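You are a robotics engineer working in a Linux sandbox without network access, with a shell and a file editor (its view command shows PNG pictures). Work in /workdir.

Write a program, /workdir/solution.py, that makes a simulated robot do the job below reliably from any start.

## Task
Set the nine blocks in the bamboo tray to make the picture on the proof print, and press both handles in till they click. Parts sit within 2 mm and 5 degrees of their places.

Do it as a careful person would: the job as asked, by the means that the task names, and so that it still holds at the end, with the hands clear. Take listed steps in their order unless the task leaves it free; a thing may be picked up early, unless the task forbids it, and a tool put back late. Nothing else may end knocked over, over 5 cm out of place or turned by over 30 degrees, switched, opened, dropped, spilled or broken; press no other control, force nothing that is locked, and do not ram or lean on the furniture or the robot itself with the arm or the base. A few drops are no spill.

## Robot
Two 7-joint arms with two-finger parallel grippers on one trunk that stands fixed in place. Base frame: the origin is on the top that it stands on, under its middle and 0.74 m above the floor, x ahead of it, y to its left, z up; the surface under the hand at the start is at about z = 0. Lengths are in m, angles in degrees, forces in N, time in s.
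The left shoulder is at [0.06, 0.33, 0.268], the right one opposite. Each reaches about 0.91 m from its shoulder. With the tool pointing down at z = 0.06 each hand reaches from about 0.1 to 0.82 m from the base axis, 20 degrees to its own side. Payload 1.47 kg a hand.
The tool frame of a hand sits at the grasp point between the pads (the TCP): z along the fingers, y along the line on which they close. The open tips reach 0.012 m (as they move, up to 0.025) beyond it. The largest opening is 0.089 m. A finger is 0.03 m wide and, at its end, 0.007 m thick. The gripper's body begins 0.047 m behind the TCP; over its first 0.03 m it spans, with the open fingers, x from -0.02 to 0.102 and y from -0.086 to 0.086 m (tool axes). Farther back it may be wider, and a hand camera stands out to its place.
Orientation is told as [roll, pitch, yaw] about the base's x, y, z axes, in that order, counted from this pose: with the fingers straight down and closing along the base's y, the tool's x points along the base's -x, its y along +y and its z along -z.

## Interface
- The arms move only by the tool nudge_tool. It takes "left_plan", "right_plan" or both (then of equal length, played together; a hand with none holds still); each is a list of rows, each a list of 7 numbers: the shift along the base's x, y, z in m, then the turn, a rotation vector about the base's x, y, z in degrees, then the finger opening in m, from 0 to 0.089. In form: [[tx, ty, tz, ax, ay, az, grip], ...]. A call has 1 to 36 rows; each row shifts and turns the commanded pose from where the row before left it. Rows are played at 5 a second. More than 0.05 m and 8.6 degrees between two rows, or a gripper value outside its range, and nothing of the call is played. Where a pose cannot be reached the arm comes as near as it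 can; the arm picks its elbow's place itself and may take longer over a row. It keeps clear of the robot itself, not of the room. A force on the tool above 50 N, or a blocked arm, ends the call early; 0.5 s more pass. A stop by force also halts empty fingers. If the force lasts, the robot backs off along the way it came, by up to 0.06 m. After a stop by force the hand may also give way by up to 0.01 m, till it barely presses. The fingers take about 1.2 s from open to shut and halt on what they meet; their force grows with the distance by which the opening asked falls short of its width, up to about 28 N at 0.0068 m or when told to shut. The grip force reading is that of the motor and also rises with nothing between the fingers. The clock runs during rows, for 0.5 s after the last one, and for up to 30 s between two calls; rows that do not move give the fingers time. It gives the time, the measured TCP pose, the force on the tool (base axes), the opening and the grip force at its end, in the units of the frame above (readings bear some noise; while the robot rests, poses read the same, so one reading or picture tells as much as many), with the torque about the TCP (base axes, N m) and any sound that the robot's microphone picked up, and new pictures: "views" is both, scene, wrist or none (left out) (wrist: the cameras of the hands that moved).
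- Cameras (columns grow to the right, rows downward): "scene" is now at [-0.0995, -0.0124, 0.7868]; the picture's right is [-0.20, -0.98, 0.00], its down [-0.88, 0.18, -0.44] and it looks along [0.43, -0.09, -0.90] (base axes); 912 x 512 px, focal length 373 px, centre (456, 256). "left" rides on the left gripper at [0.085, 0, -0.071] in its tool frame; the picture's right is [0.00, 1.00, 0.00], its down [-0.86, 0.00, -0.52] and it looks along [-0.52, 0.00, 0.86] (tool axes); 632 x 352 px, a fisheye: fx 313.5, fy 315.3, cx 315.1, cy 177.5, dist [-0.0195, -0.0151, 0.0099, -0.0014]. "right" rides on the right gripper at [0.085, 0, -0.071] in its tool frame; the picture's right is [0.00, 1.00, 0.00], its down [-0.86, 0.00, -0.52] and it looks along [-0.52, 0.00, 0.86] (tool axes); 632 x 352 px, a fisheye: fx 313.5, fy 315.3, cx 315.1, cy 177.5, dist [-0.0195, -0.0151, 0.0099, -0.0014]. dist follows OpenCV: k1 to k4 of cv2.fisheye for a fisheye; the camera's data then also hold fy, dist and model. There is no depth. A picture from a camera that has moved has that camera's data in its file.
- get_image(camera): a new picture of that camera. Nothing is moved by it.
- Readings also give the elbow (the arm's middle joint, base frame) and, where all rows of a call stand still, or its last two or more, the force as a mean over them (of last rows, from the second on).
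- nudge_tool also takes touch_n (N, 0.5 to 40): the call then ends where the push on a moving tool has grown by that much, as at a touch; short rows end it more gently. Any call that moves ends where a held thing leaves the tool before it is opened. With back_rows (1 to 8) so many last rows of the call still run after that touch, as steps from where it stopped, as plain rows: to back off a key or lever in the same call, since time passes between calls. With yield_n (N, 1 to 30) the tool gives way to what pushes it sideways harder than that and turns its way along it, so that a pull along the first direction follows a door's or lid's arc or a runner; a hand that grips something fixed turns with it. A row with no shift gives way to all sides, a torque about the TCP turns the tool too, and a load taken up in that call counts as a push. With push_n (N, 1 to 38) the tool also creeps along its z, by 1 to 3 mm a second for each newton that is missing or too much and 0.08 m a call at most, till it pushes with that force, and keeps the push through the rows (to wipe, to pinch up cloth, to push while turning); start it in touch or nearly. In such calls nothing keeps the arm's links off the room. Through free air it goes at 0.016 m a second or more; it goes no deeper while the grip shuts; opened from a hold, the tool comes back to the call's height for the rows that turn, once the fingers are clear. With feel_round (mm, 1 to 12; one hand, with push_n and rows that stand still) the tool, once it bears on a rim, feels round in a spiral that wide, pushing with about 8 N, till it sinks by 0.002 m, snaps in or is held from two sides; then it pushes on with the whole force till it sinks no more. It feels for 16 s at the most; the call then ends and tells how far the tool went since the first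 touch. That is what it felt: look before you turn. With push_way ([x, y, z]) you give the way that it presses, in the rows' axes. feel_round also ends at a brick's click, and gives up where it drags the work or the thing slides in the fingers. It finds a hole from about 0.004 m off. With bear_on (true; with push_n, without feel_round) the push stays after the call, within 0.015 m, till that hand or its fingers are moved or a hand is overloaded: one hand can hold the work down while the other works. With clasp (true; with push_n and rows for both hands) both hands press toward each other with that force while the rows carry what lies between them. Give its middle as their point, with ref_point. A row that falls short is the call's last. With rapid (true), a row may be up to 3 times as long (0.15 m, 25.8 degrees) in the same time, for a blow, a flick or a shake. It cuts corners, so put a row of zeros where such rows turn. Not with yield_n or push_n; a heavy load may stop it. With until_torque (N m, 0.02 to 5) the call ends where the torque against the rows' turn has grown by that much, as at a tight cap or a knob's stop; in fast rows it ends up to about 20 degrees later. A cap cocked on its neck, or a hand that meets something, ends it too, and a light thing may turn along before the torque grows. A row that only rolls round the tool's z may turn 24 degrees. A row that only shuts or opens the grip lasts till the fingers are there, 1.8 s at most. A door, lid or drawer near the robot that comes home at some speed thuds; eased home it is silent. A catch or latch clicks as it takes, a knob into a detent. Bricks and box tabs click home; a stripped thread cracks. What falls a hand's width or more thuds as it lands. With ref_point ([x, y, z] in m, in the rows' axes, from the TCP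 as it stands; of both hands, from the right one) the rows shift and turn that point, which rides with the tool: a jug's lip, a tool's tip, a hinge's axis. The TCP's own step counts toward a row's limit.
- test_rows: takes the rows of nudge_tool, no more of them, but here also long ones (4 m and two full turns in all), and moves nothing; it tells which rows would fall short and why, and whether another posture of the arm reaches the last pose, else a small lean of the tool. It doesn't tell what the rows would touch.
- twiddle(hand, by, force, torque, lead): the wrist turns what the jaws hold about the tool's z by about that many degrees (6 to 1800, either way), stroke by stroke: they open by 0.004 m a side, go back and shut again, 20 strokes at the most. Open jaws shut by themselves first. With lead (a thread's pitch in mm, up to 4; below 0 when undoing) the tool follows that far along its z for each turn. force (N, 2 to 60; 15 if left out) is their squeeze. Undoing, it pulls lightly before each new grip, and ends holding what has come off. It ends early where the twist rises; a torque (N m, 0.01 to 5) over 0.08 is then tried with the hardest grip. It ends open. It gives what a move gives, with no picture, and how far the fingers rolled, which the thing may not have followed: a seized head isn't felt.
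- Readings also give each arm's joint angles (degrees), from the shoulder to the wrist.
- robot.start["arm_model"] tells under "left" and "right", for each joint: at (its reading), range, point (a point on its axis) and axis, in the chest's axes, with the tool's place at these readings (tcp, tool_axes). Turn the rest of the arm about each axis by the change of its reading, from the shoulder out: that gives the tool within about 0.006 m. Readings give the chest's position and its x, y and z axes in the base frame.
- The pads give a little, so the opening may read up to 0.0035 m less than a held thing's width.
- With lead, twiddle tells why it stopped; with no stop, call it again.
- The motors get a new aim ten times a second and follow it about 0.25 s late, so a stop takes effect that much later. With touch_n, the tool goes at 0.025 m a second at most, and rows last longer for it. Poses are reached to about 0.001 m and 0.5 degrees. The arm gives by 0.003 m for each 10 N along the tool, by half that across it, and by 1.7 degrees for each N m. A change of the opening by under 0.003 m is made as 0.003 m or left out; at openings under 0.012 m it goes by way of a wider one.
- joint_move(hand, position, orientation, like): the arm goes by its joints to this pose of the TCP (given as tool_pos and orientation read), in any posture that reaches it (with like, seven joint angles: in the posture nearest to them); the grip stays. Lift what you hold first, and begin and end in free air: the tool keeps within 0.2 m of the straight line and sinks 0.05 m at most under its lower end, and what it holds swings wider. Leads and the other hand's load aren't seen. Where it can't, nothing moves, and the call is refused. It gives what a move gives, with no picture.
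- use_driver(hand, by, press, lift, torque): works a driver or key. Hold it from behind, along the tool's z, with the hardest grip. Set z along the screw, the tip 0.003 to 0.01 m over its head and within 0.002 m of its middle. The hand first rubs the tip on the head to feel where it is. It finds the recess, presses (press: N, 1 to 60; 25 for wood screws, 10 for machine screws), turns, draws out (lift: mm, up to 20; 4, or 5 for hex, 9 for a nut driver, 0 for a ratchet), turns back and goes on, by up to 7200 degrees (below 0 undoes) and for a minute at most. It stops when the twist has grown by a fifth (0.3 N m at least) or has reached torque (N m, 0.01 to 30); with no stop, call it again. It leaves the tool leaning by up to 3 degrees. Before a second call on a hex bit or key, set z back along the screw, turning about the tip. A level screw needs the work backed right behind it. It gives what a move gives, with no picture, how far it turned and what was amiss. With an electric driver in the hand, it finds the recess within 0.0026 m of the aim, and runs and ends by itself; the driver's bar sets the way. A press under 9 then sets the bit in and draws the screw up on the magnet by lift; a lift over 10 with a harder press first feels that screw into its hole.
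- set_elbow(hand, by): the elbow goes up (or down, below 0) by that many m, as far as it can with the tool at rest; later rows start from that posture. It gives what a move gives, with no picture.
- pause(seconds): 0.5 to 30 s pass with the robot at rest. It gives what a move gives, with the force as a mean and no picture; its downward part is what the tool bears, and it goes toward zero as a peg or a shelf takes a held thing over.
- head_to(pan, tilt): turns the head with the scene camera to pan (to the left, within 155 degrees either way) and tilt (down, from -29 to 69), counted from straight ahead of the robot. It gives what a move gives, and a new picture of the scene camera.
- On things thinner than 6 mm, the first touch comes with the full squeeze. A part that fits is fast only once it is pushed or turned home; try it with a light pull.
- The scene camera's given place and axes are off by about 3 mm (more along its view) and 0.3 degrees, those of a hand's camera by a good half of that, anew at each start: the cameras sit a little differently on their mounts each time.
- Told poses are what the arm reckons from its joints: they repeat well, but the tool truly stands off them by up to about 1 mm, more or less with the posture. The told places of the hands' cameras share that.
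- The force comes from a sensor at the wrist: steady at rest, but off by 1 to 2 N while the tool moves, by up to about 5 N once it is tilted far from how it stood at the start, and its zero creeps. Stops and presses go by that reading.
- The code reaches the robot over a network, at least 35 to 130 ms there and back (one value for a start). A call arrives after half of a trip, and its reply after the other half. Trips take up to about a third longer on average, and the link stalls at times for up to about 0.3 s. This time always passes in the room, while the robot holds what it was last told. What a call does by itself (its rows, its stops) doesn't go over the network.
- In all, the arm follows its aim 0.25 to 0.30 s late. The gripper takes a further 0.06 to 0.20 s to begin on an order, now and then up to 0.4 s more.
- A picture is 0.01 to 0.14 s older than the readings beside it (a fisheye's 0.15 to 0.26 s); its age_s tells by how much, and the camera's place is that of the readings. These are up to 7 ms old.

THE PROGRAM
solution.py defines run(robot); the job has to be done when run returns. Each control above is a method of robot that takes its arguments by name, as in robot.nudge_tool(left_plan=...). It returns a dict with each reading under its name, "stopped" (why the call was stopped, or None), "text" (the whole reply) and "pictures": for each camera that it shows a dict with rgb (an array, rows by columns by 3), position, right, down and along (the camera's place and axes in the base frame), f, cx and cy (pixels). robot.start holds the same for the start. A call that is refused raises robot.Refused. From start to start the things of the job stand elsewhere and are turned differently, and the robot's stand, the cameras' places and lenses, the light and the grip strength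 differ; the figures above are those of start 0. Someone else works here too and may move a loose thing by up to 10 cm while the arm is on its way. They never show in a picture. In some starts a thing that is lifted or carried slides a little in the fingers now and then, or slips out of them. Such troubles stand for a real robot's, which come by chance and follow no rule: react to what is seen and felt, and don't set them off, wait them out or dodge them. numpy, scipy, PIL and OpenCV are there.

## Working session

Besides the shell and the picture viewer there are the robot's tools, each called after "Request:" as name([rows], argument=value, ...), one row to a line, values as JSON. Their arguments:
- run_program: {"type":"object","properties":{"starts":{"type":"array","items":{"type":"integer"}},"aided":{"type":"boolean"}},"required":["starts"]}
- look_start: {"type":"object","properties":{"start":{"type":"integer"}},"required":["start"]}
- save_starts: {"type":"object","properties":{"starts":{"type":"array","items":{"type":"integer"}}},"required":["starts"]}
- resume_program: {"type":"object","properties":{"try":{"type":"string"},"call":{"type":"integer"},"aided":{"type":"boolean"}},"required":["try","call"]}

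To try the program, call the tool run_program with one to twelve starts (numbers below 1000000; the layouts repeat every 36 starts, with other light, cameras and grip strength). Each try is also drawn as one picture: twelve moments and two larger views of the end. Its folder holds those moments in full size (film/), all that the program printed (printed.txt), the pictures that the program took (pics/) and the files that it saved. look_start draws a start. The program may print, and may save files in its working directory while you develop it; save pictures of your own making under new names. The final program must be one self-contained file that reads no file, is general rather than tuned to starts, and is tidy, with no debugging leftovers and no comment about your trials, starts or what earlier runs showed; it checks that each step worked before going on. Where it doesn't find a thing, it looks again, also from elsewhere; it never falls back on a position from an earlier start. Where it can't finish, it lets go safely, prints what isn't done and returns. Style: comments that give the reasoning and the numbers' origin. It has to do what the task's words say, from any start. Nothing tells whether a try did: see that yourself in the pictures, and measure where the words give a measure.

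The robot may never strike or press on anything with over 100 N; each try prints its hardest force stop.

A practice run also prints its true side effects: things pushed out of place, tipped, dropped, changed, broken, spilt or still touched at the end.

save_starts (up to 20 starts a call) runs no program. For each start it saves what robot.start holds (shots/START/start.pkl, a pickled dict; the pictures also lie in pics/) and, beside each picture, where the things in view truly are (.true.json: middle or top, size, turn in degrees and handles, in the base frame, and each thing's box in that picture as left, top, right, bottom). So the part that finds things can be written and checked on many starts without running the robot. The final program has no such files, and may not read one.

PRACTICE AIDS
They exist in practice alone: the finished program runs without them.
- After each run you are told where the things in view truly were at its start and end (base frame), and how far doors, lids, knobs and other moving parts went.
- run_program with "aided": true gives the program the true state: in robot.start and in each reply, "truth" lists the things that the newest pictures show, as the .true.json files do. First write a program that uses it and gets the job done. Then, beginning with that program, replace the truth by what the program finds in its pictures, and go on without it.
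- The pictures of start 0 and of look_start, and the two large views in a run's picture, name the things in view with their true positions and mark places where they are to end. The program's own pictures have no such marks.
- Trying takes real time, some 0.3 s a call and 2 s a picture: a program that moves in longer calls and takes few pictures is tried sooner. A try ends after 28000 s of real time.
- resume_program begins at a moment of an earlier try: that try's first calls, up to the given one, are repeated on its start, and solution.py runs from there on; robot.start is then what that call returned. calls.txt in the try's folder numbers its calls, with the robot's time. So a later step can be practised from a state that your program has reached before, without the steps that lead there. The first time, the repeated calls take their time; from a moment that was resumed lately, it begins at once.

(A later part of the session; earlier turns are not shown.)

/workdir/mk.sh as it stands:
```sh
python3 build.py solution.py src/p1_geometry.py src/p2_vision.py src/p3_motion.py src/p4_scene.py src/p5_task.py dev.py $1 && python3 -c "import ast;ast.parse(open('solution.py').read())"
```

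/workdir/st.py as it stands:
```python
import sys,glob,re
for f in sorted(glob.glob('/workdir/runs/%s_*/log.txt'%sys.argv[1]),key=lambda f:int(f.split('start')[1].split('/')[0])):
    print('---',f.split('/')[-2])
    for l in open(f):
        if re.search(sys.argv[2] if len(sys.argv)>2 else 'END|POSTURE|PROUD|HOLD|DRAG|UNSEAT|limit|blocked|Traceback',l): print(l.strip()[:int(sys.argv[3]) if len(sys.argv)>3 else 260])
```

```bash
cd /workdir && cat exp0.py exp11.py > tmp/e.py && sh mk.sh tmp/e.py && tail -20 solution.py && cat dev.py
```

```text
wrap('hold_tray', after=lambda s, r, a, seat: log('  HOLD jut %.0f' % (1e3 * (abs((inv(s.board.pose) @ s.tray.pose @ seat)[1, 3]) - BOARD[1])), a.side, ps(a.tool), a.force))
wrap('hand_over', before=lambda s, a: log('  HANDOVER from', a.side), after=lambda s, r, a: log('  handed; width', r.width, 'F', r.force))
wrap('set_aside', before=lambda s, a: log('  SET ASIDE', short(a.load)))
wrap('press', before=lambda s, a: S.update(f0=a.force, p0=a.tool[:3, 3], t0=s.time))
wrap('press_home', before=lambda s, a, p, q: log('  PRESS', ps(p.pose), truth_err(p, p.pose)))


_run = run
TIME_LIMIT = 2200
def run(robot):
    t0 = time.time(); _run(Spy(robot))
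    c = collections.Counter(re.sub(r'block in row \d, column \d', 'block', re.sub(r'handle \d', 'handle', t)).replace('the ', '')[:30] for t in S.get('tr', []))
    log('END views', S['k'], 'real %.0f' % (time.time() - t0), dict(c))
_run2 = run
def run(robot):
    global HANDLE_GRASPS
    if int(abs(robot.start['left_joint angles'][0]) * 10) % 2:
        HANDLE_GRASPS = sorted((g._replace(cost=g.cost - 500) if abs(g.at[1, 3]) > .035 else g for g in HANDLE_GRASPS), key=lambda g: g.cost)
        log('POST FIRST', sum(abs(g.at[1, 3]) > .035 for g in HANDLE_GRASPS))
    _run2(robot)

# ======================= development hooks (not part of the final program) =======================
import pickle, time, sys
np.set_printoptions(precision=3, suppress=True, linewidth=220)
LOG = open('log.txt', 'w')
COL = 'blue white yellow green red orange teal purple pink'.split()
S = {}
def log(*a):
    print('%6.1f' % S.get('t', 0), *a, file=LOG, flush=True)
def dd(A, B): return np.round(difference(A, B) * [1e3, 1e3, 1e3, 57.3, 57.3, 57.3], 1)
def short(t):
    n = t.name
    return COL[(int(n[13]) - 1) * 3 + int(n[-1]) - 1] if n.startswith('block in') else 'back' if 'face' in n else n
def yw(T): return np.degrees(np.arctan2(-T[0, 1], T[1, 1]))
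def ps(T): return '(%.4f %.4f %.4f y%.1f t%.1f)' % (*T[:3, 3], yw(T), tilt(T[:3, 2]))
def truth_err(t, T):
    tr = S.get('truth') or []
    key = {'print': None, 'tray': 'bamboo tray', 'board': None}.get(t.name, 'tray handle' if 'handle' in t.name else short(t) + ' picture block')
    c = [x for x in tr if x['name'] == key or short(t) == 'back' and 'block' in x['name']]
    if not c: return ''
    x = min(c, key=lambda x: np.linalg.norm(x['centre'] - T[:3, 3]))
    e = (T[:3, 3] - x['centre'] - (.008 * Z if t.name == 'tray' else 0)) * 1e3
    return 'err %.1f %.1f %.1f yaw %.1f tilt %.0f' % (*e, (yw(T) - x['yaw'] + 90) % 180 - 90, x['tilt'])
class Spy:
    def __init__(self, robot): self.r = robot; self.start = robot.start; self.Refused = robot.Refused
    def __getattr__(self, control):
        def f(**a):
            S['n'] = S.get('n', 0) + 1
            try: r = getattr(self.r, control)(**a)
            except self.Refused as e:
                if control == 'joint_move':
                    h = a['hand'] + '_joint angles'; S.setdefault('jm', []).append((a['hand'], S['last'][h], a['like'], None, str(e), 0))
                    log('  REFUSED', S['n'], a['hand'], str(e)[:22], 'from', S['last'][h], 'like', np.round(a['like']))
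                else: log('  REFUSED', S['n'], control, e)
                raise
            if r.get('truth'): S['truth'] = r['truth']
            if control == 'get_image': return r
            if control == 'joint_move':
                h = a['hand'] + '_joint angles'; dq = np.abs(np.subtract(r[h], a['like'])).max()
                S.setdefault('jm', []).append((a['hand'], S['last'][h] if 'last' in S else None, a['like'], r[h], r['stopped'], r['time'] - S.get('t', 0)))
                pickle.dump(S['jm'], open('jm.pkl', 'wb'))
                if dq > 20 and not r['stopped']: log('  POSTURE', S['n'], a['hand'], 'from', S['last'][h], 'like', np.round(a['like']), 'got', r[h], '%.1fs' % (r['time'] - S['t']))
            S['t'] = r['time']; S['last'] = r
            extra = [l for l in r['text'].split('\n') if 'heard' in l or 'short' in l]
            if (r['stopped'] and 'as much as was asked' not in str(r['stopped'])) or extra:
                log('  CALL', S['n'], control, extra, str(r['stopped'])[:110], r['left_tool_pos'], r['right_tool_pos'], *([r['left_ft_force'], r['right_ft_force']] if 'snap' in r['text'] else []))
            return r
        return f
_take = Scene.take_in
def take_in(self, arm, picture):
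    k = S['k'] = S.get('k', -1) + 1
    before = {t: (t.pose, t.missing) for t in self.things}; t0 = time.process_time()
    v = _take(self, arm, picture); v.k = k
    ch = []
    for t in self.things:
        p, m = before.get(t, (None, True))
        if t.missing and not m: ch.append('LOST ' + short(t))
        elif not t.missing and t.in_hand is None and t.seat is None and (m or p is None or apart(p, t.pose)[0] > .006):
            ch.append(('found ' if m else 'MOVED %.0f ' % (1e3 * apart(p, t.pose)[0])) + short(t) + ps(t.pose) + truth_err(t, t.pose))
    log('view', k, 'call', S.get('n', 0), arm.side, 'eye', v.eye, '%.1fs' % (time.process_time() - t0), *ch)
    pickle.dump(dict(pic={a: (cv2.imencode('.png', b)[1] if a == 'rgb' else b) for a, b in picture.items()}, gains=self.gains[arm], offset=self.offsets[arm], side=arm.side, tool=arm.tool, width=arm.width,
                     blocked=(v.blocked.boxes, v.blocked.balls), truth=S.get('truth'),
                     things={short(t): (t.pose, t.missing, t.in_hand, t.seat) for t in self.things}), open('v%03d.pkl' % k, 'wb'))
    return v
Scene.take_in = take_in
_init = Trouble.__init__
def tinit(self, *a):
    Exception.__init__(self, *a); log('  TROUBLE', *a); S.setdefault('tr', []).append(str(a[0]))
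Trouble.__init__ = tinit; Slip.__init__ = tinit
def wrap(name, before=None, after=None):
    f = getattr(Job, name)
    def g(self, *a, **k):
        if before: before(self, *a)
        r = f(self, *a, **k)
        if after: after(self, r, *a)
        return r
    setattr(Job, name, g)
def gs(g): return 'cost %.0f yaw %.0f lean %.0f at %s open %.3f' % (g.cost, np.degrees(np.arctan2(g.at[1, 1], g.at[0, 1])), tilt(-g.at[:3, 2]), g.at[:3, 3], g.opening)
wrap('pick', before=lambda s, p: log('== PICK', short(p)))
wrap('close_on', before=lambda s, a, p, g: log('  close_on', a.side, short(p), ps(p.pose), truth_err(p, p.pose), gs(g)), after=lambda s, r, a, p, g: abs(a.width - p.width) > .0008 and log('  held width', a.width))
wrap('touch_down', after=lambda s, r, a, T, b: log('  touch z %.4f' % a.tool[2, 3], 'off', dd(T, a.tool), 'F', a.force, S['last']['stopped'] is not None))
def _lb(s, a, *v): S['ih'] = a.load.in_hand
wrap('fit_load', before=_lb, after=lambda s, r, a, *v: log('  in hand change', dd(S['ih'], a.load.in_hand), truth_err(a.load, a.load.pose), 'tray', ps(s.tray.pose)))
wrap('report', before=lambda s, a, p, off, h: log('  OFF', np.round(off * [1e3, 1e3, 1e3, 57.3, 57.3, 57.3], 2)) if a else log('  PROUD', np.round(1e3 * np.array(list(h.values())), 1)))
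wrap('drag_free', before=lambda s, p: log('  DRAG', short(p), ps(p.pose), truth_err(p, p.pose)), after=lambda s, r, p: log('  dragged to', ps(p.pose)))
wrap('note_seat', before=lambda s, p, seat: log('  SEAT' if seat is not None else '  UNSEAT', short(p), truth_err(p, s.tray.pose @ seat) if seat is not None else ''))
wrap('drops_in', after=lambda s, r, a, seat: log('  drops in', r))
wrap('inspect', before=lambda s: log('== INSPECT'))
wrap('hold_tray', after=lambda s, r, a, seat: log('  HOLD jut %.0f' % (1e3 * (abs((inv(s.board.pose) @ s.tray.pose @ seat)[1, 3]) - BOARD[1])), a.side, ps(a.tool), a.force))
wrap('hand_over', before=lambda s, a: log('  HANDOVER from', a.side), after=lambda s, r, a: log('  handed; width', r.width, 'F', r.force))
wrap('set_aside', before=lambda s, a: log('  SET ASIDE', short(a.load)))
wrap('press', before=lambda s, a: S.update(f0=a.force, p0=a.tool[:3, 3], t0=s.time))
wrap('press_home', before=lambda s, a, p, q: log('  PRESS', ps(p.pose), truth_err(p, p.pose)))
```

Request:
run_program(starts=[32,33,35,37,38,40,41,42,43,45,56,57], aided=true)

```text
start 32: the program ran to its end; ended at 1034 s after 636 calls; force stops 0; side effects: none; picture: runs/027_start32/film.png
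truly, at the start (base frame, m): bamboo tray middle [0.315, -0.2, 0.019], turned -90.0 degrees; blue picture block middle [0.473, -0.123, 0.006], turned 1.0 degrees; white picture block middle [0.319, 0.031, 0.017], turned 93.0 degrees; yellow picture block middle [0.268, 0.146, 0.017], turned 37.0 degrees; green picture block middle [0.164, -0.415, 0.012], turned 31.0 degrees; red picture block middle [0.544, -0.03, 0.006], turned 99.0 degrees; orange picture block middle [0.178, 0.079, 0.015], turned -173.0 degrees; teal picture block middle [0.449, -0.531, 0.013], turned 97.0 degrees; purple picture block middle [0.029, -0.118, 0.006], turned -108.0 degrees; pink picture block middle [0.456, -0.006, 0.012], turned -73.0 degrees; tray handle middle [0.285, -0.588, 0.007], turned -80.0 degrees; tray handle middle [0.392, -0.503, 0.018], turned -22.0 degrees; picture work board middle [0.31, -0.2, 0.011], turned -90.0 degrees; proof print middle [0.613, -0.251, 0.133], turned -92.0 degrees
truly, at the end (base frame, m): bamboo tray middle [0.315, -0.2, 0.019], turned -90.0 degrees; blue picture block middle [0.375, -0.139, 0.029], turned -90.0 degrees; white picture block middle [0.375, -0.199, 0.029], turned -90.0 degrees; yellow picture block middle [0.375, -0.259, 0.029], turned -90.0 degrees; green picture block middle [0.314, -0.139, 0.029], turned -90.0 degrees; red picture block middle [0.315, -0.2, 0.029], turned -89.0 degrees; orange picture block middle [0.315, -0.26, 0.029], turned -90.0 degrees; teal picture block middle [0.255, -0.139, 0.029], turned -90.0 degrees; purple picture block middle [0.255, -0.2, 0.029], turned -90.0 degrees; pink picture block middle [0.255, -0.26, 0.029], turned -89.0 degrees; tray handle middle [0.315, -0.092, 0.041], turned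 -90.0 degrees; tray handle middle [0.315, -0.308, 0.041], turned -90.0 degrees; white printed t-shirt middle [0.236, 0.466, 0.024], its own corners (two of the hem, then the upper outer ends) [[0.229, 0.495, 0.001], [0.217, 0.473, 0.001], [0.259, 0.416, 0.001], [0.156, 0.482, 0.007]], the middle of its top edge [0.297, 0.466, 0.01], 23% lying open; picture work board middle [0.31, -0.2, 0.011], turned -90.0 degrees
Done: the nine blocks make the picture, and both handles have clicked home.

start 33: the program ran to its end; ended at 1464 s after 970 calls; force stops 0; side effects: pressed on wallx- with the arm or base; picture: runs/027_start33/film.png
truly, at the start (base frame, m): bamboo tray middle [0.271, 0.005, 0.019], turned 78.0 degrees; blue picture block middle [0.465, -0.253, 0.006], turned -83.0 degrees; white picture block middle [0.196, 0.219, 0.017], turned 0.0 degrees; yellow picture block middle [0.495, 0.265, 0.006], turned 21.0 degrees; green picture block middle [0.259, -0.199, 0.017], turned 176.0 degrees; red picture block middle [0.496, 0.18, 0.006], turned 157.0 degrees; orange picture block middle [0.346, 0.333, 0.017], turned 47.0 degrees; teal picture block middle [0.119, -0.094, 0.006], turned -91.0 degrees; purple picture block middle [0.375, 0.232, 0.017], turned 67.0 degrees; pink picture block middle [0.298, 0.23, 0.017], turned 142.0 degrees; tray handle middle [0.169, -0.238, 0.018], turned 152.0 degrees; tray handle middle [0.263, -0.39, 0.007], turned 71.0 degrees; picture work board middle [0.289, -0.004, 0.011], turned -93.0 degrees; proof print middle [0.622, -0.042, 0.133], turned -90.0 degrees; white printed t-shirt middle [0.236, 0.666, 0.024], its own corners (two of the hem, then the upper outer ends) [[0.229, 0.695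, 0.001], [0.217, 0.673, 0.001], [0.259, 0.616, 0.001], [0.155, 0.682, 0.007]], the middle of its top edge [0.297, 0.666, 0.01], 23% lying open
truly, at the end (base frame, m): bamboo tray middle [0.271, 0.005, 0.019], turned 78.0 degrees; blue picture block middle [0.341, 0.051, 0.029], turned -101.0 degrees; white picture block middle [0.329, -0.008, 0.029], turned -102.0 degrees; yellow picture block middle [0.317, -0.067, 0.029], turned -102.0 degrees; green picture block middle [0.283, 0.063, 0.029], turned -102.0 degrees; red picture block middle [0.271, 0.005, 0.029], turned -102.0 degrees; orange picture block middle [0.258, -0.055, 0.029], turned -102.0 degrees; teal picture block middle [0.224, 0.076, 0.029], turned -102.0 degrees; purple picture block middle [0.212, 0.017, 0.029], turned -101.0 degrees; pink picture block middle [0.199, -0.042, 0.029], turned -102.0 degrees; tray handle middle [0.249, -0.101, 0.041], turned -101.0 degrees; tray handle middle [0.293, 0.11, 0.041], turned 78.0 degrees
Done: the nine blocks make the picture, and both handles have clicked home.

start 35: the program ran to its end; ended at 1012 s after 681 calls; force stops 0; side effects: none; picture: runs/027_start35/film.png
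truly, at the start (base frame, m): bamboo tray middle [0.33, -0.064, 0.019], turned -89.0 degrees; blue picture block middle [0.188, -0.178, 0.013], turned -18.0 degrees; white picture block middle [0.177, 0.112, 0.012], turned 49.0 degrees; yellow picture block middle [0.433, 0.147, 0.017], turned 120.0 degrees; green picture block middle [0.361, -0.24, 0.017], turned -115.0 degrees; red picture block middle [0.092, 0.108, 0.006], turned -152.0 degrees; orange picture block middle [0.258, 0.152, 0.017], turned 174.0 degrees; teal picture block middle [0.214, -0.329, 0.017], turned -162.0 degrees; purple picture block middle [0.567, 0.203, 0.006], turned 111.0 degrees; pink picture block middle [0.326, 0.23, 0.017], turned -37.0 degrees; tray handle middle [0.484, -0.267, 0.007], turned 175.0 degrees; tray handle middle [0.357, -0.344, 0.035], turned -163.0 degrees; proof print middle [0.602, -0.034, 0.133], turned -85.0 degrees; picture work board middle [0.325, -0.064, 0.011], turned -89.0 degrees
truly, at the end (base frame, m): bamboo tray middle [0.331, -0.064, 0.019], turned -89.0 degrees; blue picture block middle [0.389, -0.004, 0.029], turned -89.0 degrees; white picture block middle [0.39, -0.064, 0.029], turned -89.0 degrees; yellow picture block middle [0.391, -0.124, 0.029], turned -90.0 degrees; green picture block middle [0.33, -0.005, 0.029], turned -90.0 degrees; red picture block middle [0.331, -0.065, 0.029], turned -89.0 degrees; orange picture block middle [0.331, -0.125, 0.029], turned -89.0 degrees; teal picture block middle [0.27, -0.005, 0.029], turned -89.0 degrees; purple picture block middle [0.27, -0.065, 0.029], turned -89.0 degrees; pink picture block middle [0.271, -0.125, 0.029], turned -89.0 degrees; tray handle middle [0.329, 0.044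, 0.041], turned -90.0 degrees; tray handle middle [0.332, -0.172, 0.041], turned -90.0 degrees
Done: the nine blocks make the picture, and both handles have clicked home.

start 37: the program ran to its end; ended at 903 s after 601 calls; force stops 0; side effects: none; picture: runs/027_start37/film.png
truly, at the start (base frame, m): bamboo tray middle [0.353, -0.112, 0.018], turned 178.0 degrees; blue picture block middle [0.31, -0.285, 0.017], turned -93.0 degrees; white picture block middle [0.266, 0.108, 0.017], turned 121.0 degrees; yellow picture block middle [0.454, 0.125, 0.012], turned 179.0 degrees; green picture block middle [0.036, -0.183, 0.006], turned 156.0 degrees; red picture block middle [0.451, 0.063, 0.013], turned -5.0 degrees; orange picture block middle [0.138, -0.189, 0.006], turned -125.0 degrees; teal picture block middle [0.509, -0.348, 0.006], turned -161.0 degrees; purple picture block middle [0.378, 0.053, 0.017], turned 152.0 degrees; pink picture block middle [0.097, 0.076, 0.006], turned -12.0 degrees; tray handle middle [0.31, -0.362, 0.035], turned -90.0 degrees; tray handle middle [0.202, -0.413, 0.018], turned 140.0 degrees; picture work board middle [0.31, -0.1, 0.011], turned -90.0 degrees; proof print middle [0.605, -0.118, 0.133], turned -87.0 degrees
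truly, at the end (base frame, m): bamboo tray middle [0.353, -0.112, 0.018], turned 178.0 degrees; blue picture block middle [0.296, -0.05, 0.029], turned -2.0 degrees; white picture block middle [0.356, -0.052, 0.028], turned -1.0 degrees; yellow picture block middle [0.415, -0.053, 0.027], turned -2.0 degrees; green picture block middle [0.294, -0.11, 0.029], turned -2.0 degrees; red picture block middle [0.353, -0.112, 0.028], turned -1.0 degrees; orange picture block middle [0.414, -0.114, 0.027], turned -2.0 degrees; teal picture block middle [0.292, -0.17, 0.029], turned -2.0 degrees; purple picture block middle [0.352, -0.171, 0.028], turned -2.0 degrees; pink picture block middle [0.412, -0.174, 0.027], turned -2.0 degrees; tray handle middle [0.462, -0.115, 0.039], turned 178.0 degrees; tray handle middle [0.246, -0.109, 0.041], turned 178.0 degrees; white printed t-shirt middle [0.236, 0.566, 0.024], its own corners (two of the hem, then the upper outer ends) [[0.229, 0.595, 0.001], [0.217, 0.573, 0.001], [0.259, 0.516, 0.001], [0.155, 0.582, 0.007]], the middle of its top edge [0.297, 0.566, 0.01], 23% lying open
Done: the nine blocks make the picture, and both handles have clicked home.

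start 38: the program ran to its end; ended at 1480 s after 966 calls; force stops 0; side effects: none; picture: runs/027_start38/film.png
truly, at the start (base frame, m): bamboo tray middle [0.321, -0.129, 0.019], turned -90.0 degrees; blue picture block middle [0.445, -0.404, 0.015], turned -133.0 degrees; white picture block middle [0.388, 0.128, 0.017], turned -90.0 degrees; yellow picture block middle [0.465, 0.16, 0.012], turned -101.0 degrees; green picture block middle [0.173, -0.275, 0.013], turned 23.0 degrees; red picture block middle [0.356, 0.214, 0.017], turned 11.0 degrees; orange picture block middle [0.233, 0.128, 0.017], turned 79.0 degrees; teal picture block middle [0.34, -0.498, 0.012], turned -75.0 degrees; purple picture block middle [0.323, 0.042, 0.017], turned -113.0 degrees; pink picture block middle [0.089, 0.056, 0.006], turned 46.0 degrees; tray handle middle [0.494, -0.321, 0.007], turned 92.0 degrees; tray handle middle [0.216, -0.447, 0.018], turned -173.0 degrees; proof print middle [0.607, -0.062, 0.133], turned -97.0 degrees; picture work board middle [0.316, -0.129, 0.011], turned -90.0 degrees
truly, at the end (base frame, m): bamboo tray middle [0.321, -0.129, 0.019], turned -90.0 degrees; blue picture block middle [0.381, -0.07, 0.029], turned -90.0 degrees; white picture block middle [0.382, -0.129, 0.029], turned -90.0 degrees; yellow picture block middle [0.381, -0.19, 0.029], turned -91.0 degrees; green picture block middle [0.321, -0.069, 0.029], turned -90.0 degrees; red picture block middle [0.322, -0.129, 0.029], turned -91.0 degrees; orange picture block middle [0.321, -0.189, 0.029], turned -90.0 degrees; teal picture block middle [0.262, -0.069, 0.029], turned -90.0 degrees; purple picture block middle [0.261, -0.129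, 0.029], turned -90.0 degrees; pink picture block middle [0.26, -0.189, 0.029], turned -90.0 degrees; tray handle middle [0.322, -0.021, 0.041], turned 90.0 degrees; tray handle middle [0.32, -0.237, 0.041], turned -91.0 degrees; white printed t-shirt middle [0.236, 0.566, 0.024], its own corners (two of the hem, then the upper outer ends) [[0.229, 0.595, 0.001], [0.217, 0.573, 0.001], [0.259, 0.516, 0.001], [0.155, 0.582, 0.007]], the middle of its top edge [0.297, 0.566, 0.01], 23% lying open
Done: the nine blocks make the picture, and both handles have clicked home.

start 40: the program ran to its end; ended at 1007 s after 674 calls; force stops 0; side effects: none; picture: runs/027_start40/film.png
truly, at the start (base frame, m): bamboo tray middle [0.352, -0.087, 0.019], turned -89.0 degrees; blue picture block middle [0.043, -0.192, 0.006], turned -50.0 degrees; white picture block middle [0.305, 0.19, 0.017], turned 73.0 degrees; yellow picture block middle [0.044, 0.143, 0.006], turned 109.0 degrees; green picture block middle [0.283, -0.294, 0.017], turned 52.0 degrees; red picture block middle [0.292, 0.254, 0.017], turned 177.0 degrees; orange picture block middle [0.306, 0.088, 0.017], turned -165.0 degrees; teal picture block middle [0.242, -0.512, 0.006], turned 79.0 degrees; purple picture block middle [0.442, 0.139, 0.017], turned 44.0 degrees; pink picture block middle [0.447, 0.235, 0.017], turned -95.0 degrees; tray handle middle [0.447, -0.331, 0.018], turned 166.0 degrees; tray handle middle [0.457, -0.4, 0.018], turned 55.0 degrees; proof print middle [0.605, -0.042, 0.133], turned -84.0 degrees; picture work board middle [0.347, -0.087, 0.011], turned -89.0 degrees; white printed t-shirt middle [0.236, 0.565, 0.024], its own corners (two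 of the hem, then the upper outer ends) [[0.229, 0.595, 0.001], [0.217, 0.573, 0.001], [0.26, 0.516, 0.001], [0.156, 0.581, 0.007]], the middle of its top edge [0.297, 0.566, 0.01], 23% lying open
truly, at the end (base frame, m): bamboo tray middle [0.352, -0.087, 0.019], turned -89.0 degrees; blue picture block middle [0.411, -0.026, 0.029], turned -89.0 degrees; white picture block middle [0.412, -0.086, 0.029], turned -89.0 degrees; yellow picture block middle [0.413, -0.146, 0.029], turned -89.0 degrees; green picture block middle [0.35, -0.027, 0.029], turned -89.0 degrees; red picture block middle [0.352, -0.086, 0.029], turned -89.0 degrees; orange picture block middle [0.353, -0.147, 0.029], turned -89.0 degrees; teal picture block middle [0.291, -0.028, 0.029], turned -89.0 degrees; purple picture block middle [0.292, -0.088, 0.029], turned -88.0 degrees; pink picture block middle [0.293, -0.148, 0.029], turned -89.0 degrees; tray handle middle [0.354, -0.195, 0.041], turned -89.0 degrees; tray handle middle [0.35, 0.021, 0.041], turned -89.0 degrees; white printed t-shirt middle [0.236, 0.565, 0.024], its own corners (two of the hem, then the upper outer ends) [[0.229, 0.595, 0.001], [0.217, 0.573, 0.001], [0.26, 0.516, 0.001], [0.156, 0.581, 0.007]], the middle of its top edge [0.297, 0.566, 0.01], 23% lying open
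Done: the nine blocks make the picture, and both handles have clicked home.

start 41: the program ran to its end; ended at 966 s after 638 calls; force stops 0; side effects: none; picture: runs/027_start41/film.png
truly, at the start (base frame, m): bamboo tray middle [0.315, -0.2, 0.019], turned -90.0 degrees; blue picture block middle [0.187, -0.389, 0.017], turned -148.0 degrees; white picture block middle [0.325, 0.042, 0.017], turned 77.0 degrees; yellow picture block middle [0.452, -0.023, 0.013], turned -12.0 degrees; green picture block middle [0.378, -0.599, 0.006], turned 89.0 degrees; red picture block middle [0.419, 0.049, 0.017], turned -73.0 degrees; orange picture block middle [0.223, 0.069, 0.017], turned 158.0 degrees; teal picture block middle [0.459, -0.346, 0.012], turned -10.0 degrees; purple picture block middle [0.112, -0.049, 0.006], turned -26.0 degrees; pink picture block middle [0.287, 0.16, 0.014], turned -68.0 degrees; tray handle middle [0.405, -0.496, 0.018], turned -6.0 degrees; tray handle middle [0.263, -0.599, 0.007], turned -31.0 degrees; proof print middle [0.61, -0.256, 0.133], turned -96.0 degrees; picture work board middle [0.31, -0.2, 0.011], turned -90.0 degrees
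truly, at the end (base frame, m): bamboo tray middle [0.315, -0.2, 0.019], turned -90.0 degrees; blue picture block middle [0.375, -0.141, 0.029], turned -90.0 degrees; white picture block middle [0.375, -0.201, 0.029], turned -90.0 degrees; yellow picture block middle [0.375, -0.26, 0.029], turned -90.0 degrees; green picture block middle [0.316, -0.141, 0.029], turned -89.0 degrees; red picture block middle [0.315, -0.2, 0.029], turned -90.0 degrees; orange picture block middle [0.315, -0.261, 0.029], turned -90.0 degrees; teal picture block middle [0.255, -0.141, 0.029], turned -89.0 degrees; purple picture block middle [0.254, -0.201, 0.029], turned -90.0 degrees; pink picture block middle [0.255, -0.261, 0.029], turned -90.0 degrees; tray handle middle [0.315, -0.308, 0.041], turned -90.0 degrees; tray handle middle [0.315, -0.092, 0.041], turned -90.0 degrees; white printed t-shirt middle [0.236, 0.466, 0.024], its own corners (two of the hem, then the upper outer ends) [[0.229, 0.495, 0.001], [0.217, 0.473, 0.001], [0.259, 0.416, 0.001], [0.156, 0.482, 0.007]], the middle of its top edge [0.297, 0.466, 0.01], 23% lying open; picture work board middle [0.31, -0.2, 0.011], turned -90.0 degrees
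Done: the nine blocks make the picture, and both handles have clicked home.

start 42: the program ran to its end; ended at 1069 s after 697 calls; force stops 0; side effects: none; picture: runs/027_start42/film.png
truly, at the start (base frame, m): bamboo tray middle [0.315, -0.2, 0.019], turned -90.0 degrees; blue picture block middle [0.186, -0.407, 0.017], turned -177.0 degrees; white picture block middle [0.202, 0.105, 0.017], turned 0.0 degrees; yellow picture block middle [0.554, 0.065, 0.006], turned 112.0 degrees; green picture block middle [0.109, -0.582, 0.006], turned 144.0 degrees; red picture block middle [0.461, -0.022, 0.006], turned -179.0 degrees; orange picture block middle [0.349, 0.076, 0.017], turned -50.0 degrees; teal picture block middle [0.407, -0.523, 0.017], turned -72.0 degrees; purple picture block middle [0.28, 0.096, 0.017], turned -88.0 degrees; pink picture block middle [0.271, 0.171, 0.012], turned -5.0 degrees; tray handle middle [0.21, -0.491, 0.018], turned -26.0 degrees; tray handle middle [0.332, -0.594, 0.014], turned -136.0 degrees; proof print middle [0.606, -0.163, 0.133], turned -93.0 degrees; picture work board middle [0.31, -0.2, 0.011], turned -90.0 degrees
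truly, at the end (base frame, m): bamboo tray middle [0.315, -0.2, 0.019], turned -90.0 degrees; blue picture block middle [0.375, -0.139, 0.029], turned -90.0 degrees; white picture block middle [0.375, -0.2, 0.029], turned -90.0 degrees; yellow picture block middle [0.375, -0.259, 0.029], turned -90.0 degrees; green picture block middle [0.315, -0.139, 0.029], turned -90.0 degrees; red picture block middle [0.315, -0.199, 0.029], turned -90.0 degrees; orange picture block middle [0.316, -0.259, 0.029], turned -90.0 degrees; teal picture block middle [0.255, -0.14, 0.029], turned -90.0 degrees; purple picture block middle [0.255, -0.2, 0.029], turned -90.0 degrees; pink picture block middle [0.255, -0.261, 0.029], turned -90.0 degrees; tray handle middle [0.315, -0.308, 0.041], turned -90.0 degrees; tray handle middle [0.315, -0.092, 0.041], turned -90.0 degrees; picture work board middle [0.31, -0.2, 0.011], turned -90.0 degrees
Done: the nine blocks make the picture, and both handles have clicked home.

start 43: the program ran to its end; ended at 936 s after 631 calls; force stops 0; side effects: none; picture: runs/027_start43/film.png
truly, at the start (base frame, m): bamboo tray middle [0.326, -0.027, 0.019], turned -90.0 degrees; blue picture block middle [0.332, -0.391, 0.013], turned 171.0 degrees; white picture block middle [0.255, 0.321, 0.017], turned -48.0 degrees; yellow picture block middle [0.43, 0.199, 0.017], turned -119.0 degrees; green picture block middle [0.188, -0.294, 0.015], turned 15.0 degrees; red picture block middle [0.353, 0.313, 0.017], turned 145.0 degrees; orange picture block middle [0.216, 0.232, 0.017], turned 76.0 degrees; teal picture block middle [0.434, -0.195, 0.017], turned -162.0 degrees; purple picture block middle [0.088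, 0.147, 0.006], turned -13.0 degrees; pink picture block middle [0.334, 0.198, 0.017], turned 144.0 degrees; tray handle middle [0.147, -0.162, 0.007], turned 4.0 degrees; tray handle middle [0.403, -0.299, 0.018], turned -177.0 degrees; proof print middle [0.59, 0.017, 0.133], turned -87.0 degrees; picture work board middle [0.321, -0.027, 0.011], turned -90.0 degrees
truly, at the end (base frame, m): bamboo tray middle [0.326, -0.027, 0.019], turned -90.0 degrees; blue picture block middle [0.386, 0.033, 0.029], turned -90.0 degrees; white picture block middle [0.386, -0.026, 0.029], turned -90.0 degrees; yellow picture block middle [0.386, -0.087, 0.029], turned -90.0 degrees; green picture block middle [0.326, 0.033, 0.029], turned -89.0 degrees; red picture block middle [0.325, -0.027, 0.029], turned -90.0 degrees; orange picture block middle [0.325, -0.087, 0.029], turned -90.0 degrees; teal picture block middle [0.266, 0.033, 0.029], turned -90.0 degrees; purple picture block middle [0.266, -0.027, 0.029], turned -90.0 degrees; pink picture block middle [0.266, -0.087, 0.029], turned -90.0 degrees; tray handle middle [0.326, -0.135, 0.041], turned 90.0 degrees; tray handle middle [0.326, 0.081, 0.041], turned -90.0 degrees
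Done: the nine blocks make the picture, and both handles have clicked home.

start 45: the program ran to its end; ended at 1199 s after 767 calls; force stops 0; side effects: none; picture: runs/027_start45/film.png
truly, at the start (base frame, m): bamboo tray middle [0.309, -0.076, 0.018], turned -2.0 degrees; blue picture block middle [0.132, -0.12, 0.016], turned -34.0 degrees; white picture block middle [0.191, 0.285, 0.017], turned 80.0 degrees; yellow picture block middle [0.409, 0.088, 0.012], turned -107.0 degrees; green picture block middle [0.117, -0.232, 0.012], turned 103.0 degrees; red picture block middle [0.23, 0.131, 0.017], turned 104.0 degrees; orange picture block middle [0.46, 0.237, 0.006], turned -152.0 degrees; teal picture block middle [0.403, -0.257, 0.012], turned -7.0 degrees; purple picture block middle [0.023, 0.112, 0.006], turned -46.0 degrees; pink picture block middle [0.269, 0.293, 0.017], turned 109.0 degrees; tray handle middle [0.172, -0.363, 0.018], turned 171.0 degrees; tray handle middle [0.351, -0.388, 0.018], turned -152.0 degrees; proof print middle [0.559, -0.079, 0.133], turned -91.0 degrees; picture work board middle [0.26, -0.048, 0.011], turned -90.0 degrees
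truly, at the end (base frame, m): bamboo tray middle [0.309, -0.076, 0.018], turned -1.0 degrees; blue picture block middle [0.251, -0.014, 0.029], turned -1.0 degrees; white picture block middle [0.311, -0.016, 0.028], turned -1.0 degrees; yellow picture block middle [0.371, -0.017, 0.027], turned -1.0 degrees; green picture block middle [0.25, -0.074, 0.029], turned -1.0 degrees; red picture block middle [0.309, -0.076, 0.028], turned -2.0 degrees; orange picture block middle [0.37, -0.077, 0.027], turned -1.0 degrees; teal picture block middle [0.248, -0.134, 0.029], turned -1.0 degrees; purple picture block middle [0.308, -0.135, 0.028], turned -2.0 degrees; pink picture block middle [0.367, -0.137, 0.027], turned -1.0 degrees; tray handle middle [0.202, -0.073, 0.041], turned 179.0 degrees; tray handle middle [0.417, -0.078, 0.039], turned 179.0 degrees
Done: the nine blocks make the picture, and both handles have clicked home.

start 56: the program ran to its end; ended at 1463 s after 935 calls; force stops 0; side effects: none; picture: runs/027_start56/film.png
truly, at the start (base frame, m): bamboo tray middle [0.33, -0.092, 0.019], turned -92.0 degrees; blue picture block middle [0.208, -0.414, 0.017], turned 147.0 degrees; white picture block middle [0.139, 0.132, 0.006], turned -158.0 degrees; yellow picture block middle [0.454, 0.278, 0.006], turned 89.0 degrees; green picture block middle [0.307, -0.294, 0.017], turned 103.0 degrees; red picture block middle [0.486, 0.112, 0.011], turned -112.0 degrees; orange picture block middle [0.125, 0.043, 0.006], turned -50.0 degrees; teal picture block middle [0.416, -0.345, 0.017], turned -45.0 degrees; purple picture block middle [0.163, 0.218, 0.006], turned -126.0 degrees; pink picture block middle [0.385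, 0.085, 0.017], turned 7.0 degrees; tray handle middle [0.453, -0.238, 0.016], turned 0.0 degrees; tray handle middle [0.153, -0.176, 0.013], turned -148.0 degrees; proof print middle [0.61, -0.12, 0.133], turned -96.0 degrees; picture work board middle [0.325, -0.092, 0.011], turned -92.0 degrees
truly, at the end (base frame, m): bamboo tray middle [0.33, -0.092, 0.019], turned -92.0 degrees; blue picture block middle [0.392, -0.034, 0.029], turned -91.0 degrees; white picture block middle [0.39, -0.094, 0.029], turned -91.0 degrees; yellow picture block middle [0.389, -0.155, 0.029], turned -92.0 degrees; green picture block middle [0.332, -0.032, 0.029], turned -92.0 degrees; red picture block middle [0.33, -0.092, 0.029], turned -92.0 degrees; orange picture block middle [0.328, -0.153, 0.029], turned -92.0 degrees; teal picture block middle [0.272, -0.03, 0.029], turned -92.0 degrees; purple picture block middle [0.27, -0.09, 0.029], turned -93.0 degrees; pink picture block middle [0.268, -0.15, 0.029], turned -92.0 degrees; tray handle middle [0.326, -0.2, 0.041], turned 88.0 degrees; tray handle middle [0.334, 0.016, 0.041], turned 88.0 degrees; white printed t-shirt middle [0.236, 0.566, 0.024], its own corners (two of the hem, then the upper outer ends) [[0.229, 0.595, 0.001], [0.217, 0.573, 0.001], [0.259, 0.516, 0.001], [0.155, 0.582, 0.007]], the middle of its top edge [0.297, 0.566, 0.01], 23% lying open
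Done: the nine blocks make the picture, and both handles have clicked home.

start 57: the program ran to its end; ended at 926 s after 606 calls; force stops 0; side effects: none; picture: runs/027_start57/film.png
truly, at the start (base frame, m): bamboo tray middle [0.345, 0.131, 0.019], turned -87.0 degrees; blue picture block middle [0.131, -0.028, 0.006], turned 111.0 degrees; white picture block middle [0.025, 0.159, 0.006], turned 22.0 degrees; yellow picture block middle [0.182, 0.407, 0.013], turned 64.0 degrees; green picture block middle [0.241, -0.059, 0.017], turned 150.0 degrees; red picture block middle [0.312, 0.497, 0.013], turned 62.0 degrees; orange picture block middle [0.48, 0.39, 0.012], turned -47.0 degrees; teal picture block middle [0.326, -0.241, 0.012], turned -162.0 degrees; purple picture block middle [0.408, 0.458, 0.017], turned -81.0 degrees; pink picture block middle [0.303, 0.332, 0.017], turned -164.0 degrees; tray handle middle [0.367, -0.084, 0.018], turned -84.0 degrees; tray handle middle [0.425, -0.266, 0.007], turned 133.0 degrees; picture work board middle [0.34, 0.131, 0.011], turned -87.0 degrees; proof print middle [0.619, 0.101, 0.133], turned -88.0 degrees
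truly, at the end (base frame, m): bamboo tray middle [0.345, 0.131, 0.019], turned -87.0 degrees; blue picture block middle [0.403, 0.194, 0.029], turned -87.0 degrees; white picture block middle [0.406, 0.134, 0.029], turned -87.0 degrees; yellow picture block middle [0.408, 0.074, 0.029], turned -87.0 degrees; green picture block middle [0.342, 0.191, 0.029], turned -87.0 degrees; red picture block middle [0.345, 0.131, 0.029], turned -87.0 degrees; orange picture block middle [0.349, 0.071, 0.029], turned -87.0 degrees; teal picture block middle [0.282, 0.188, 0.029], turned -87.0 degrees; purple picture block middle [0.286, 0.127, 0.029], turned -87.0 degrees; pink picture block middle [0.289, 0.068, 0.029], turned -87.0 degrees; tray handle middle [0.34, 0.239, 0.041], turned -87.0 degrees; tray handle middle [0.351, 0.023, 0.041], turned 93.0 degrees
Done: the nine blocks make the picture, and both handles have clicked home.
```

```bash
cd /workdir && python3 st.py 027 'END|POST|CALL|TROUBLE|DRAG|dragged' 210 | head -150
```

```text
--- 027_start32
246.5   TROUBLE the block in row 3, column 2 is nowhere to be seen
253.8   TROUBLE the block that lies face down is nowhere to be seen
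769.0   TROUBLE joint_move was refused: it found no way there; nothing moved
775.6   CALL 471 nudge_tool ["right hand out of reach, approached as far as the arm can: row 30 (row 30: the arm would meet the robot's body; short by 0.005 m and 2.0 degrees)"] None [0.3338, -0.0931, 0.0798] [
775.6   TROUBLE the right arm stopped on its way: None
776.6   CALL 472 nudge_tool ["right hand out of reach, approached as far as the arm can: row 1 (row 1: the arm would meet the robot's body; short by 0.009 m and 3.0 degrees)"] None [0.3338, -0.0931, 0.0798] [0.
776.6   TROUBLE the right arm fell short
808.1   CALL 500 nudge_tool ['heard: snap'] None [0.3155, -0.0911, 0.0872] [0.3432, -0.2189, 0.1216] [-3.2, 2.7, 22.8] [-0.7, -0.6, -0.1]
923.0   CALL 577 nudge_tool ['heard: snap'] None [0.3149, -0.3087, 0.087] [0.2651, -0.3779, 0.1211] [-0.5, 2.5, 21.7] [-0.2, -0.3, 0.0]
1033.5 END views 78 real 1579 {'block is nowhere to be seen': 1, 'block that lies face down is n': 1, 'joint_move was refused: it fou': 1, 'right arm stopped on its way: ': 1, 'right arm fell short': 1}
--- 027_start33
45.4   POSTURE 15 right from [49.4, -3.2, 28.9, 143.8, 147.9, -74.2, -37.5] like [ 51.  -1. -20. 134. 134. -62. -26.] got [24.8, -1.5, 5.3, 133.8, 134.6, -61.7, -26.6] 7.9s
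83.5   CALL 28 joint_move [] stopped (right hand): the arm was blocked (forearm on something outside); the commanded pose is now the measur [0.2702, 0.36, 0.3996] [0.2809, -0.3225, 0.3999]
83.5   TROUBLE the right arm stopped on its way: stopped (right hand): the arm was blocked (forearm on something outside); the commanded pose is now the measured one
85.8   CALL 29 joint_move [] stopped (right hand): the arm was blocked (upper arm on something outside); the commanded pose is now the meas [0.2703, 0.36, 0.3995] [0.2576, -0.3162, 0.4103]
85.8   TROUBLE the right arm stopped on its way: stopped (right hand): the arm was blocked (upper arm on something outside); the commanded pose is now the measured one
87.0   CALL 30 joint_move [] stopped (right hand): the arm was blocked (upper arm on something outside); the commanded pose is now the meas [0.27, 0.3603, 0.3995] [0.2529, -0.3205, 0.4133]
87.0   TROUBLE the right arm stopped on its way: stopped (right hand): the arm was blocked (upper arm on something outside); the commanded pose is now the measured one
89.3   CALL 31 joint_move [] stopped (right hand): the arm was blocked (upper arm on something outside); the commanded pose is now the meas [0.2701, 0.36, 0.3997] [0.2502, -0.311, 0.4145]
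89.3   TROUBLE the right arm stopped on its way: stopped (right hand): the arm was blocked (upper arm on something outside); the commanded pose is now the measured one
125.0   TROUBLE the block that lies face down is nowhere to be seen
179.9   CALL 83 joint_move [] stopped (right hand): the held thing left the tool; the commanded pose is now the measured one [0.2702, 0.3606, 0.4001] [0.4159, -0.085, 0.104]
179.9   TROUBLE the block in row 1, column 1 slipped out of the fingers
358.7   CALL 215 joint_move [] stopped (left hand): the held thing left the tool; the commanded pose is now the measured one [0.2427, 0.1284, 0.1511] [0.2706, -0.36, 0.3998]
358.7   TROUBLE the block in row 1, column 2 slipped out of the fingers
494.0   CALL 294 nudge_tool [] stopped in row 1 (left hand): the held thing left the tool; the commanded pose is now the measured one [0.2004, -0.042, 0.0636] [0.27, -0.3596, 0.4004]
494.0   TROUBLE the block in row 3, column 3 slipped out of the fingers
635.4   CALL 409 joint_move [] stopped (left hand): the held thing left the tool; the commanded pose is now the measured one [0.377, 0.2058, 0.1219] [0.2698, -0.3597, 0.4004]
635.4   TROUBLE the block in row 2, column 3 slipped out of the fingers
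665.7   CALL 429 joint_move [] stopped (right hand): the held thing left the tool; the commanded pose is now the measured one [0.2699, 0.3596, 0.3998] [0.3317, -0.0227, 0.1149]
665.7   TROUBLE the block in row 1, column 2 slipped out of the fingers
803.0   CALL 531 joint_move [] stopped (left hand): the held thing left the tool; the commanded pose is now the measured one [0.346, 0.0786, 0.1049] [0.2696, -0.3603, 0.4002]
803.0   TROUBLE the block in row 2, column 3 slipped out of the fingers
882.7   TROUBLE the block in row 1, column 2 does not go in
962.6   TROUBLE the block in row 2, column 3 does not go in
1206.8   TROUBLE no clear way for the right arm
1244.2   CALL 848 nudge_tool ['heard: snap'] None [0.2476, -0.101, 0.0873] [0.3202, -0.2121, 0.1207] [-2.6, 1.2, 20.6] [-0.2, -0.2, -0.1]
1354.0   CALL 913 nudge_tool ['heard: snap'] None [0.2916, 0.1102, 0.0873] [0.2142, 0.0798, 0.1254] [-3.6, 1.8, 14.4] [-0.2, -0.4, 0.5]
1464.2 END views 126 real 1995 {'right arm stopped on its way: ': 4, 'block that lies face down is n': 1, 'block slipped out of fingers': 6, 'block does not go in': 2, 'no clear way for right arm': 1}
--- 027_start35
0.0 POST FIRST 16
345.4   TROUBLE the block in row 2, column 2 does not go in
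808.9   CALL 560 nudge_tool ['heard: snap'] None [0.3129, -0.0825, 0.1122] [0.3324, -0.1726, 0.0876] [-0.6, 0.2, -0.2] [-1.7, -1.4, 11.7]
873.3   TROUBLE no clear way for the right arm
905.2   CALL 626 nudge_tool ['heard: snap'] None [0.3291, 0.0437, 0.0879] [0.3593, -0.0831, 0.1258] [-2.6, 2.2, 17.2] [-0.1, -0.4, 0.4]
1012.2 END views 88 real 1461 {'block does not go in': 1, 'no clear way for right arm': 1}
--- 027_start37
142.8   TROUBLE joint_move was refused: it found no way there; nothing moved
660.5   TROUBLE joint_move was refused: it found no way there; nothing moved
704.5   CALL 480 nudge_tool ['heard: snap'] None [0.2459, -0.1095, 0.0877] [0.3118, -0.0599, 0.1229] [-2.3, 2.3, 18.8] [-0.3, 0.4, 0.2]
706.9   TROUBLE joint_move was refused: it found no way there; nothing moved
790.3   CALL 541 nudge_tool ['heard: snap'] None [0.2958, -0.0486, 0.0592] [0.4609, -0.1141, 0.085] [-0.7, -0.3, 0.1] [0.1, -0.1, 11.5]
903.4 END views 73 real 1309 {'joint_move was refused: it fou': 3}
--- 027_start38
161.6   TROUBLE joint_move was refused: it found no way there; nothing moved
168.4   TROUBLE the right arm came out in another posture
172.6   TROUBLE joint_move was refused: it found no way there; nothing moved
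179.3   TROUBLE the right arm came out in another posture
183.8   TROUBLE joint_move was refused: it found no way there; nothing moved
190.5   TROUBLE the right arm came out in another posture
513.7   TROUBLE the tray is not where it was
554.0   TROUBLE the tray is not where it was
595.8   TROUBLE the tray is not where it was
638.1   TROUBLE the tray is not where it was
678.4   TROUBLE the tray is not where it was
720.2   TROUBLE the tray is not where it was
760.6   TROUBLE the tray is not where it was
803.0   TROUBLE the tray is not where it was
851.6   TROUBLE the tray is not where it was
893.6   TROUBLE the tray is not where it was
933.8   TROUBLE the tray is not where it was
976.5   TROUBLE the tray is not where it was
1018.0   TROUBLE the tray is not where it was
1264.7   CALL 839 nudge_tool ['heard: snap'] None [0.3202, -0.0204, 0.0873] [0.2712, -0.0909, 0.1247] [0.0, 0.6, 11.2] [-0.4, -0.2, -1.0]
1339.2   TROUBLE no clear way for the right arm
1373.1   CALL 911 nudge_tool ['heard: snap'] None [0.3191, -0.2364, 0.0877] [0.3222, -0.3655, 0.1295] [0.5, 3.2, 14.4] [-0.2, 0.7, -1.2]
1480.3 END views 128 real 1999 {'joint_move was refused: it fou': 3, 'right arm came out in another ': 3, 'tray is not where it was': 13, 'no clear way for right arm': 1}
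--- 027_start40
154.2   CALL 86 joint_move [] stopped (right hand): the held thing left the tool; the commanded pose is now the measured one [0.2698, 0.3599, 0.3996] [0.3545, -0.194, 0.1218]
154.2   TROUBLE the block in row 2, column 1 slipped out of the fingers
182.9   TROUBLE the left arm has no posture for it
580.8   CALL 411 nudge_tool [] stopped in row 1 (right hand): the held thing left the tool; the commanded pose is now the measured one [0.2703, 0.3602, 0.3997] [0.3511, -0.0263, 0.0607]
580.8   TROUBLE the block in row 2, column 1 slipped out of the fingers
780.3   TROUBLE joint_move was refused: it found no way there; nothing moved
807.7   CALL 553 nudge_tool ['heard: snap'] None [0.3503, 0.02, 0.0875] [0.3028, -0.0488, 0.1263] [-3.4, 2.6, 17.0] [-0.1, 0.4, -0.5]
898.7   CALL 615 nudge_tool ['heard: snap'] None [0.3538, -0.1959, 0.0875] [0.4064, -0.2614, 0.1231] [-1.4, 2.3, 8.2] [-0.3, -0.7, -0.2]
1007.0 END views 84 real 1442 {'block slipped out of fingers': 2, 'left arm has no posture for it': 1, 'joint_move was refused: it fou': 1}
--- 027_start41
86.6   TROUBLE the block that lies face down is nowhere to be seen
706.6   TROUBLE joint_move was refused: it found no way there; nothing moved
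713.2   CALL 483 nudge_tool ["right hand out of reach, approached as far as the arm can: row 30 (row 30: the arm would meet the robot's body; short by 0.004 m and 1.0 degrees)"] None [0.3328, -0.0945, 0.0815] [
713.2   TROUBLE the right arm came out in another posture
713.2   TROUBLE joint_move was refused: it found no way there; nothing moved
720.0   TROUBLE the right arm came out in another posture
720.0   TROUBLE joint_move was refused: it found no way there; nothing moved
748.7   CALL 507 nudge_tool ['heard: snap'] None [0.3135, -0.0914, 0.0874] [0.2642, -0.1667, 0.123] [-3.8, 1.0, 21.3] [-2.0, 0.7, -0.1]
805.7   POSTURE 538 right from [129.3, -70.5, -72.6, 131.4, 122.7, -44.8, 80.6] like [102. -66. -56. 129.  75.   7.  93.] got [78.3, -38.4, -53.9, 128.4, 97.4, 37.1, 89.3] 2.7s
808.4   TROUBLE the right arm came out in another posture
859.1   CALL 580 nudge_tool ['heard: snap'] None [0.3138, -0.3082, 0.0875] [0.2639, -0.3778, 0.1233] [-1.8, 3.0, 20.2] [-2.1, 0.6, 0.1]
966.1 END views 79 real 1381 {'block that lies face down is n': 1, 'joint_move was refused: it fou': 3, 'right arm came out in another ': 3}
--- 027_start42
211.4   CALL 133 joint_move [] stopped (right hand): the held thing left the tool; the commanded pose is now the measured one [0.2702, 0.3604, 0.4003] [0.3751, -0.1538, 0.112]
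211.4   TROUBLE the block in row 1, column 1 slipped out of the fingers
281.9   CALL 186 joint_move [] stopped (right hand): the held thing left the tool; the commanded pose is now the measured one [0.2702, 0.3599, 0.4003] [0.3766, -0.2623, 0.1138]
281.9   TROUBLE the block in row 1, column 3 slipped out of the fingers
309.9   CALL 206 joint_move [] stopped (right hand): the held thing left the tool; the commanded pose is now the measured one [0.2702, 0.36, 0.4002] [0.3166, -0.2567, 0.1139]
309.9   TROUBLE the block in row 2, column 3 slipped out of the fingers
772.7   TROUBLE joint_move was refused: it found no way there; nothing moved
779.4   CALL 527 nudge_tool ["right hand out of reach, approached as far as the arm can: row 30 (row 30: the arm would meet the robot's body; short by 0.005 m and 2.0 degrees)"] None [0.3355, -0.0938, 0.08] [0.
779.4   TROUBLE the right arm came out in another posture
779.4   TROUBLE joint_move was refused: it found no way there; nothing moved
808.2   CALL 549 nudge_tool ['heard: snap'] None [0.3145, -0.0917, 0.0873] [0.2652, -0.1665, 0.1219] [-2.6, 2.1, 21.2] [0.5, -0.9, 0.0]
862.5   POSTURE 579 right from [128.6, -74.4, -68.2, 138.6, 116.2, -47.0, -89.2] like [102. -69. -53. 134.  70.   5. -80.] got [67.6, -35.8, -45.0, 132.7, 99.0, 43.5, -86.5] 2.8s
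865.3   TROUBLE the right arm came out in another posture
869.4   TROUBLE the handle 1 cannot be seated from this grasp
959.6   CALL 639 nudge_tool ['heard: snap'] None [0.2645, -0.2425, 0.1235] [0.3148, -0.3084, 0.0875] [0.3, -0.1, 0.1] [-1.1, -2.2, 20.0]
1069.1 END views 84 real 1509 {'block slipped out of fingers': 3, 'joint_move was refused: it fou': 2, 'right arm came out in another ': 2, 'handle cannot be seated from t': 1}
--- 027_start43
0.0 POST FIRST 16
480.2   TROUBLE the tray is not where it was
705.1   TROUBLE joint_move was refused: it found no way there; nothing moved
735.6   CALL 508 nudge_tool ['heard: snap'] None [0.3272, 0.0817, 0.0877] [0.277, 0.0114, 0.1246] [-3.3, 1.6, 17.0] [-0.5, 0.4, 0.4]
832.3   CALL 576 nudge_tool ['heard: snap'] None [0.3255, -0.1358, 0.0879] [0.3763, -0.2011, 0.1208] [-1.1, 3.5, 20.6] [-0.2, 0.5, 0.2]
935.9 END views 76 real 1341 {'tray is not where it was': 1, 'joint_move was refused: it fou': 1}
--- 027_start45
0.0 POST FIRST 16
266.1   CALL 176 joint_move [] stopped (right hand): the held thing left the tool; the commanded pose is now the measured one [0.2701, 0.3603, 0.4] [0.2533, -0.0295, 0.1149]
266.1   TROUBLE the block in row 3, column 2 slipped out of the fingers
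426.3   CALL 280 nudge_tool [] stopped in row 1 (left hand): the held thing left the tool; the commanded pose is now the measured one [0.3076, -0.1356, 0.0614] [0.27, -0.3597, 0.3999]
426.3   TROUBLE the block in row 3, column 2 slipped out of the fingers
536.6   TROUBLE the block in row 3, column 2 is nowhere to be seen
543.5   TROUBLE the block that lies face down is nowhere to be seen
624.0   TROUBLE the tray is not where it was
813.3   TROUBLE the handle 2 is not seen in the fingers
858.0   TROUBLE no clear way for the right arm
931.0   POSTURE 600 right from [-55.4, 50.1, 110.0, 116.1, 102.6, 45.2, 10.5] like [-43.  81. 143. 114.  31.  92.  61.] got [-91.5, 40.3, 135.6, 108.5, 64.1, 132.1, 29.8] 2.5s
933.5   TROUBLE the right arm came out in another posture
976.0   CALL 633 nudge_tool ['heard: snap'] None [0.202, -0.0738, 0.0876] [0.2708, -0.1262, 0.1206] [-1.5, 4.7, 17.5] [-1.3, -0.2, 0.2]
1084.7   CALL 704 nudge_tool ['heard: snap'] None [0.2409, -0.013, 0.0637] [0.4189, -0.0765, 0.0856] [1.0, 1.1, 1.0] [-4.4, -0.9, 21.7]
1198.7 END views 97 real 1729 {'block slipped out of fingers': 2, 'block is nowhere to be seen': 1, 'block that lies face down is n': 1, 'tray is not where it was': 1, 'handle is not seen in fingers': 1, 'no cl
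--- 027_start56
0.0 POST FIRST 16
67.3   TROUBLE joint_move was refused: it found no way there; nothing moved
225.8   TROUBLE a finger landed on something beside the block in row 2, column 1
440.2   POSTURE 276 right from [-48.0, 73.6, 132.2, 124.5, -45.2, 112.3, 50.9] like [-39.  93. 169. 113. -29. 157. 114.] got [-83.5, 79.1, 154.4, 120.2, -35.1, 132.0, 66.0] 2.2s
442.4   TROUBLE the right arm came out in another posture
442.4   POSTURE 277 right from [-83.5, 79.1, 154.4, 120.2, -35.1, 132.0, 66.0] like [-59.  88. 162. 116. -35. 147.  90.] got [-85.0, 78.7, 154.4, 120.5, -34.8, 131.3, 64.9] 1.8s
557.0   POSTURE 357 right from [-85.1, 78.6, 154.3, 120.5, -34.7, 131.3, 64.8] like [-83.  64. 143. 132.  23.  70.  93.] got [-26.6, -42.3, 21.3, 124.0, 74.7, 136.2, 49.3] 3.5s
560.5   TROUBLE the right arm came out in another posture
```

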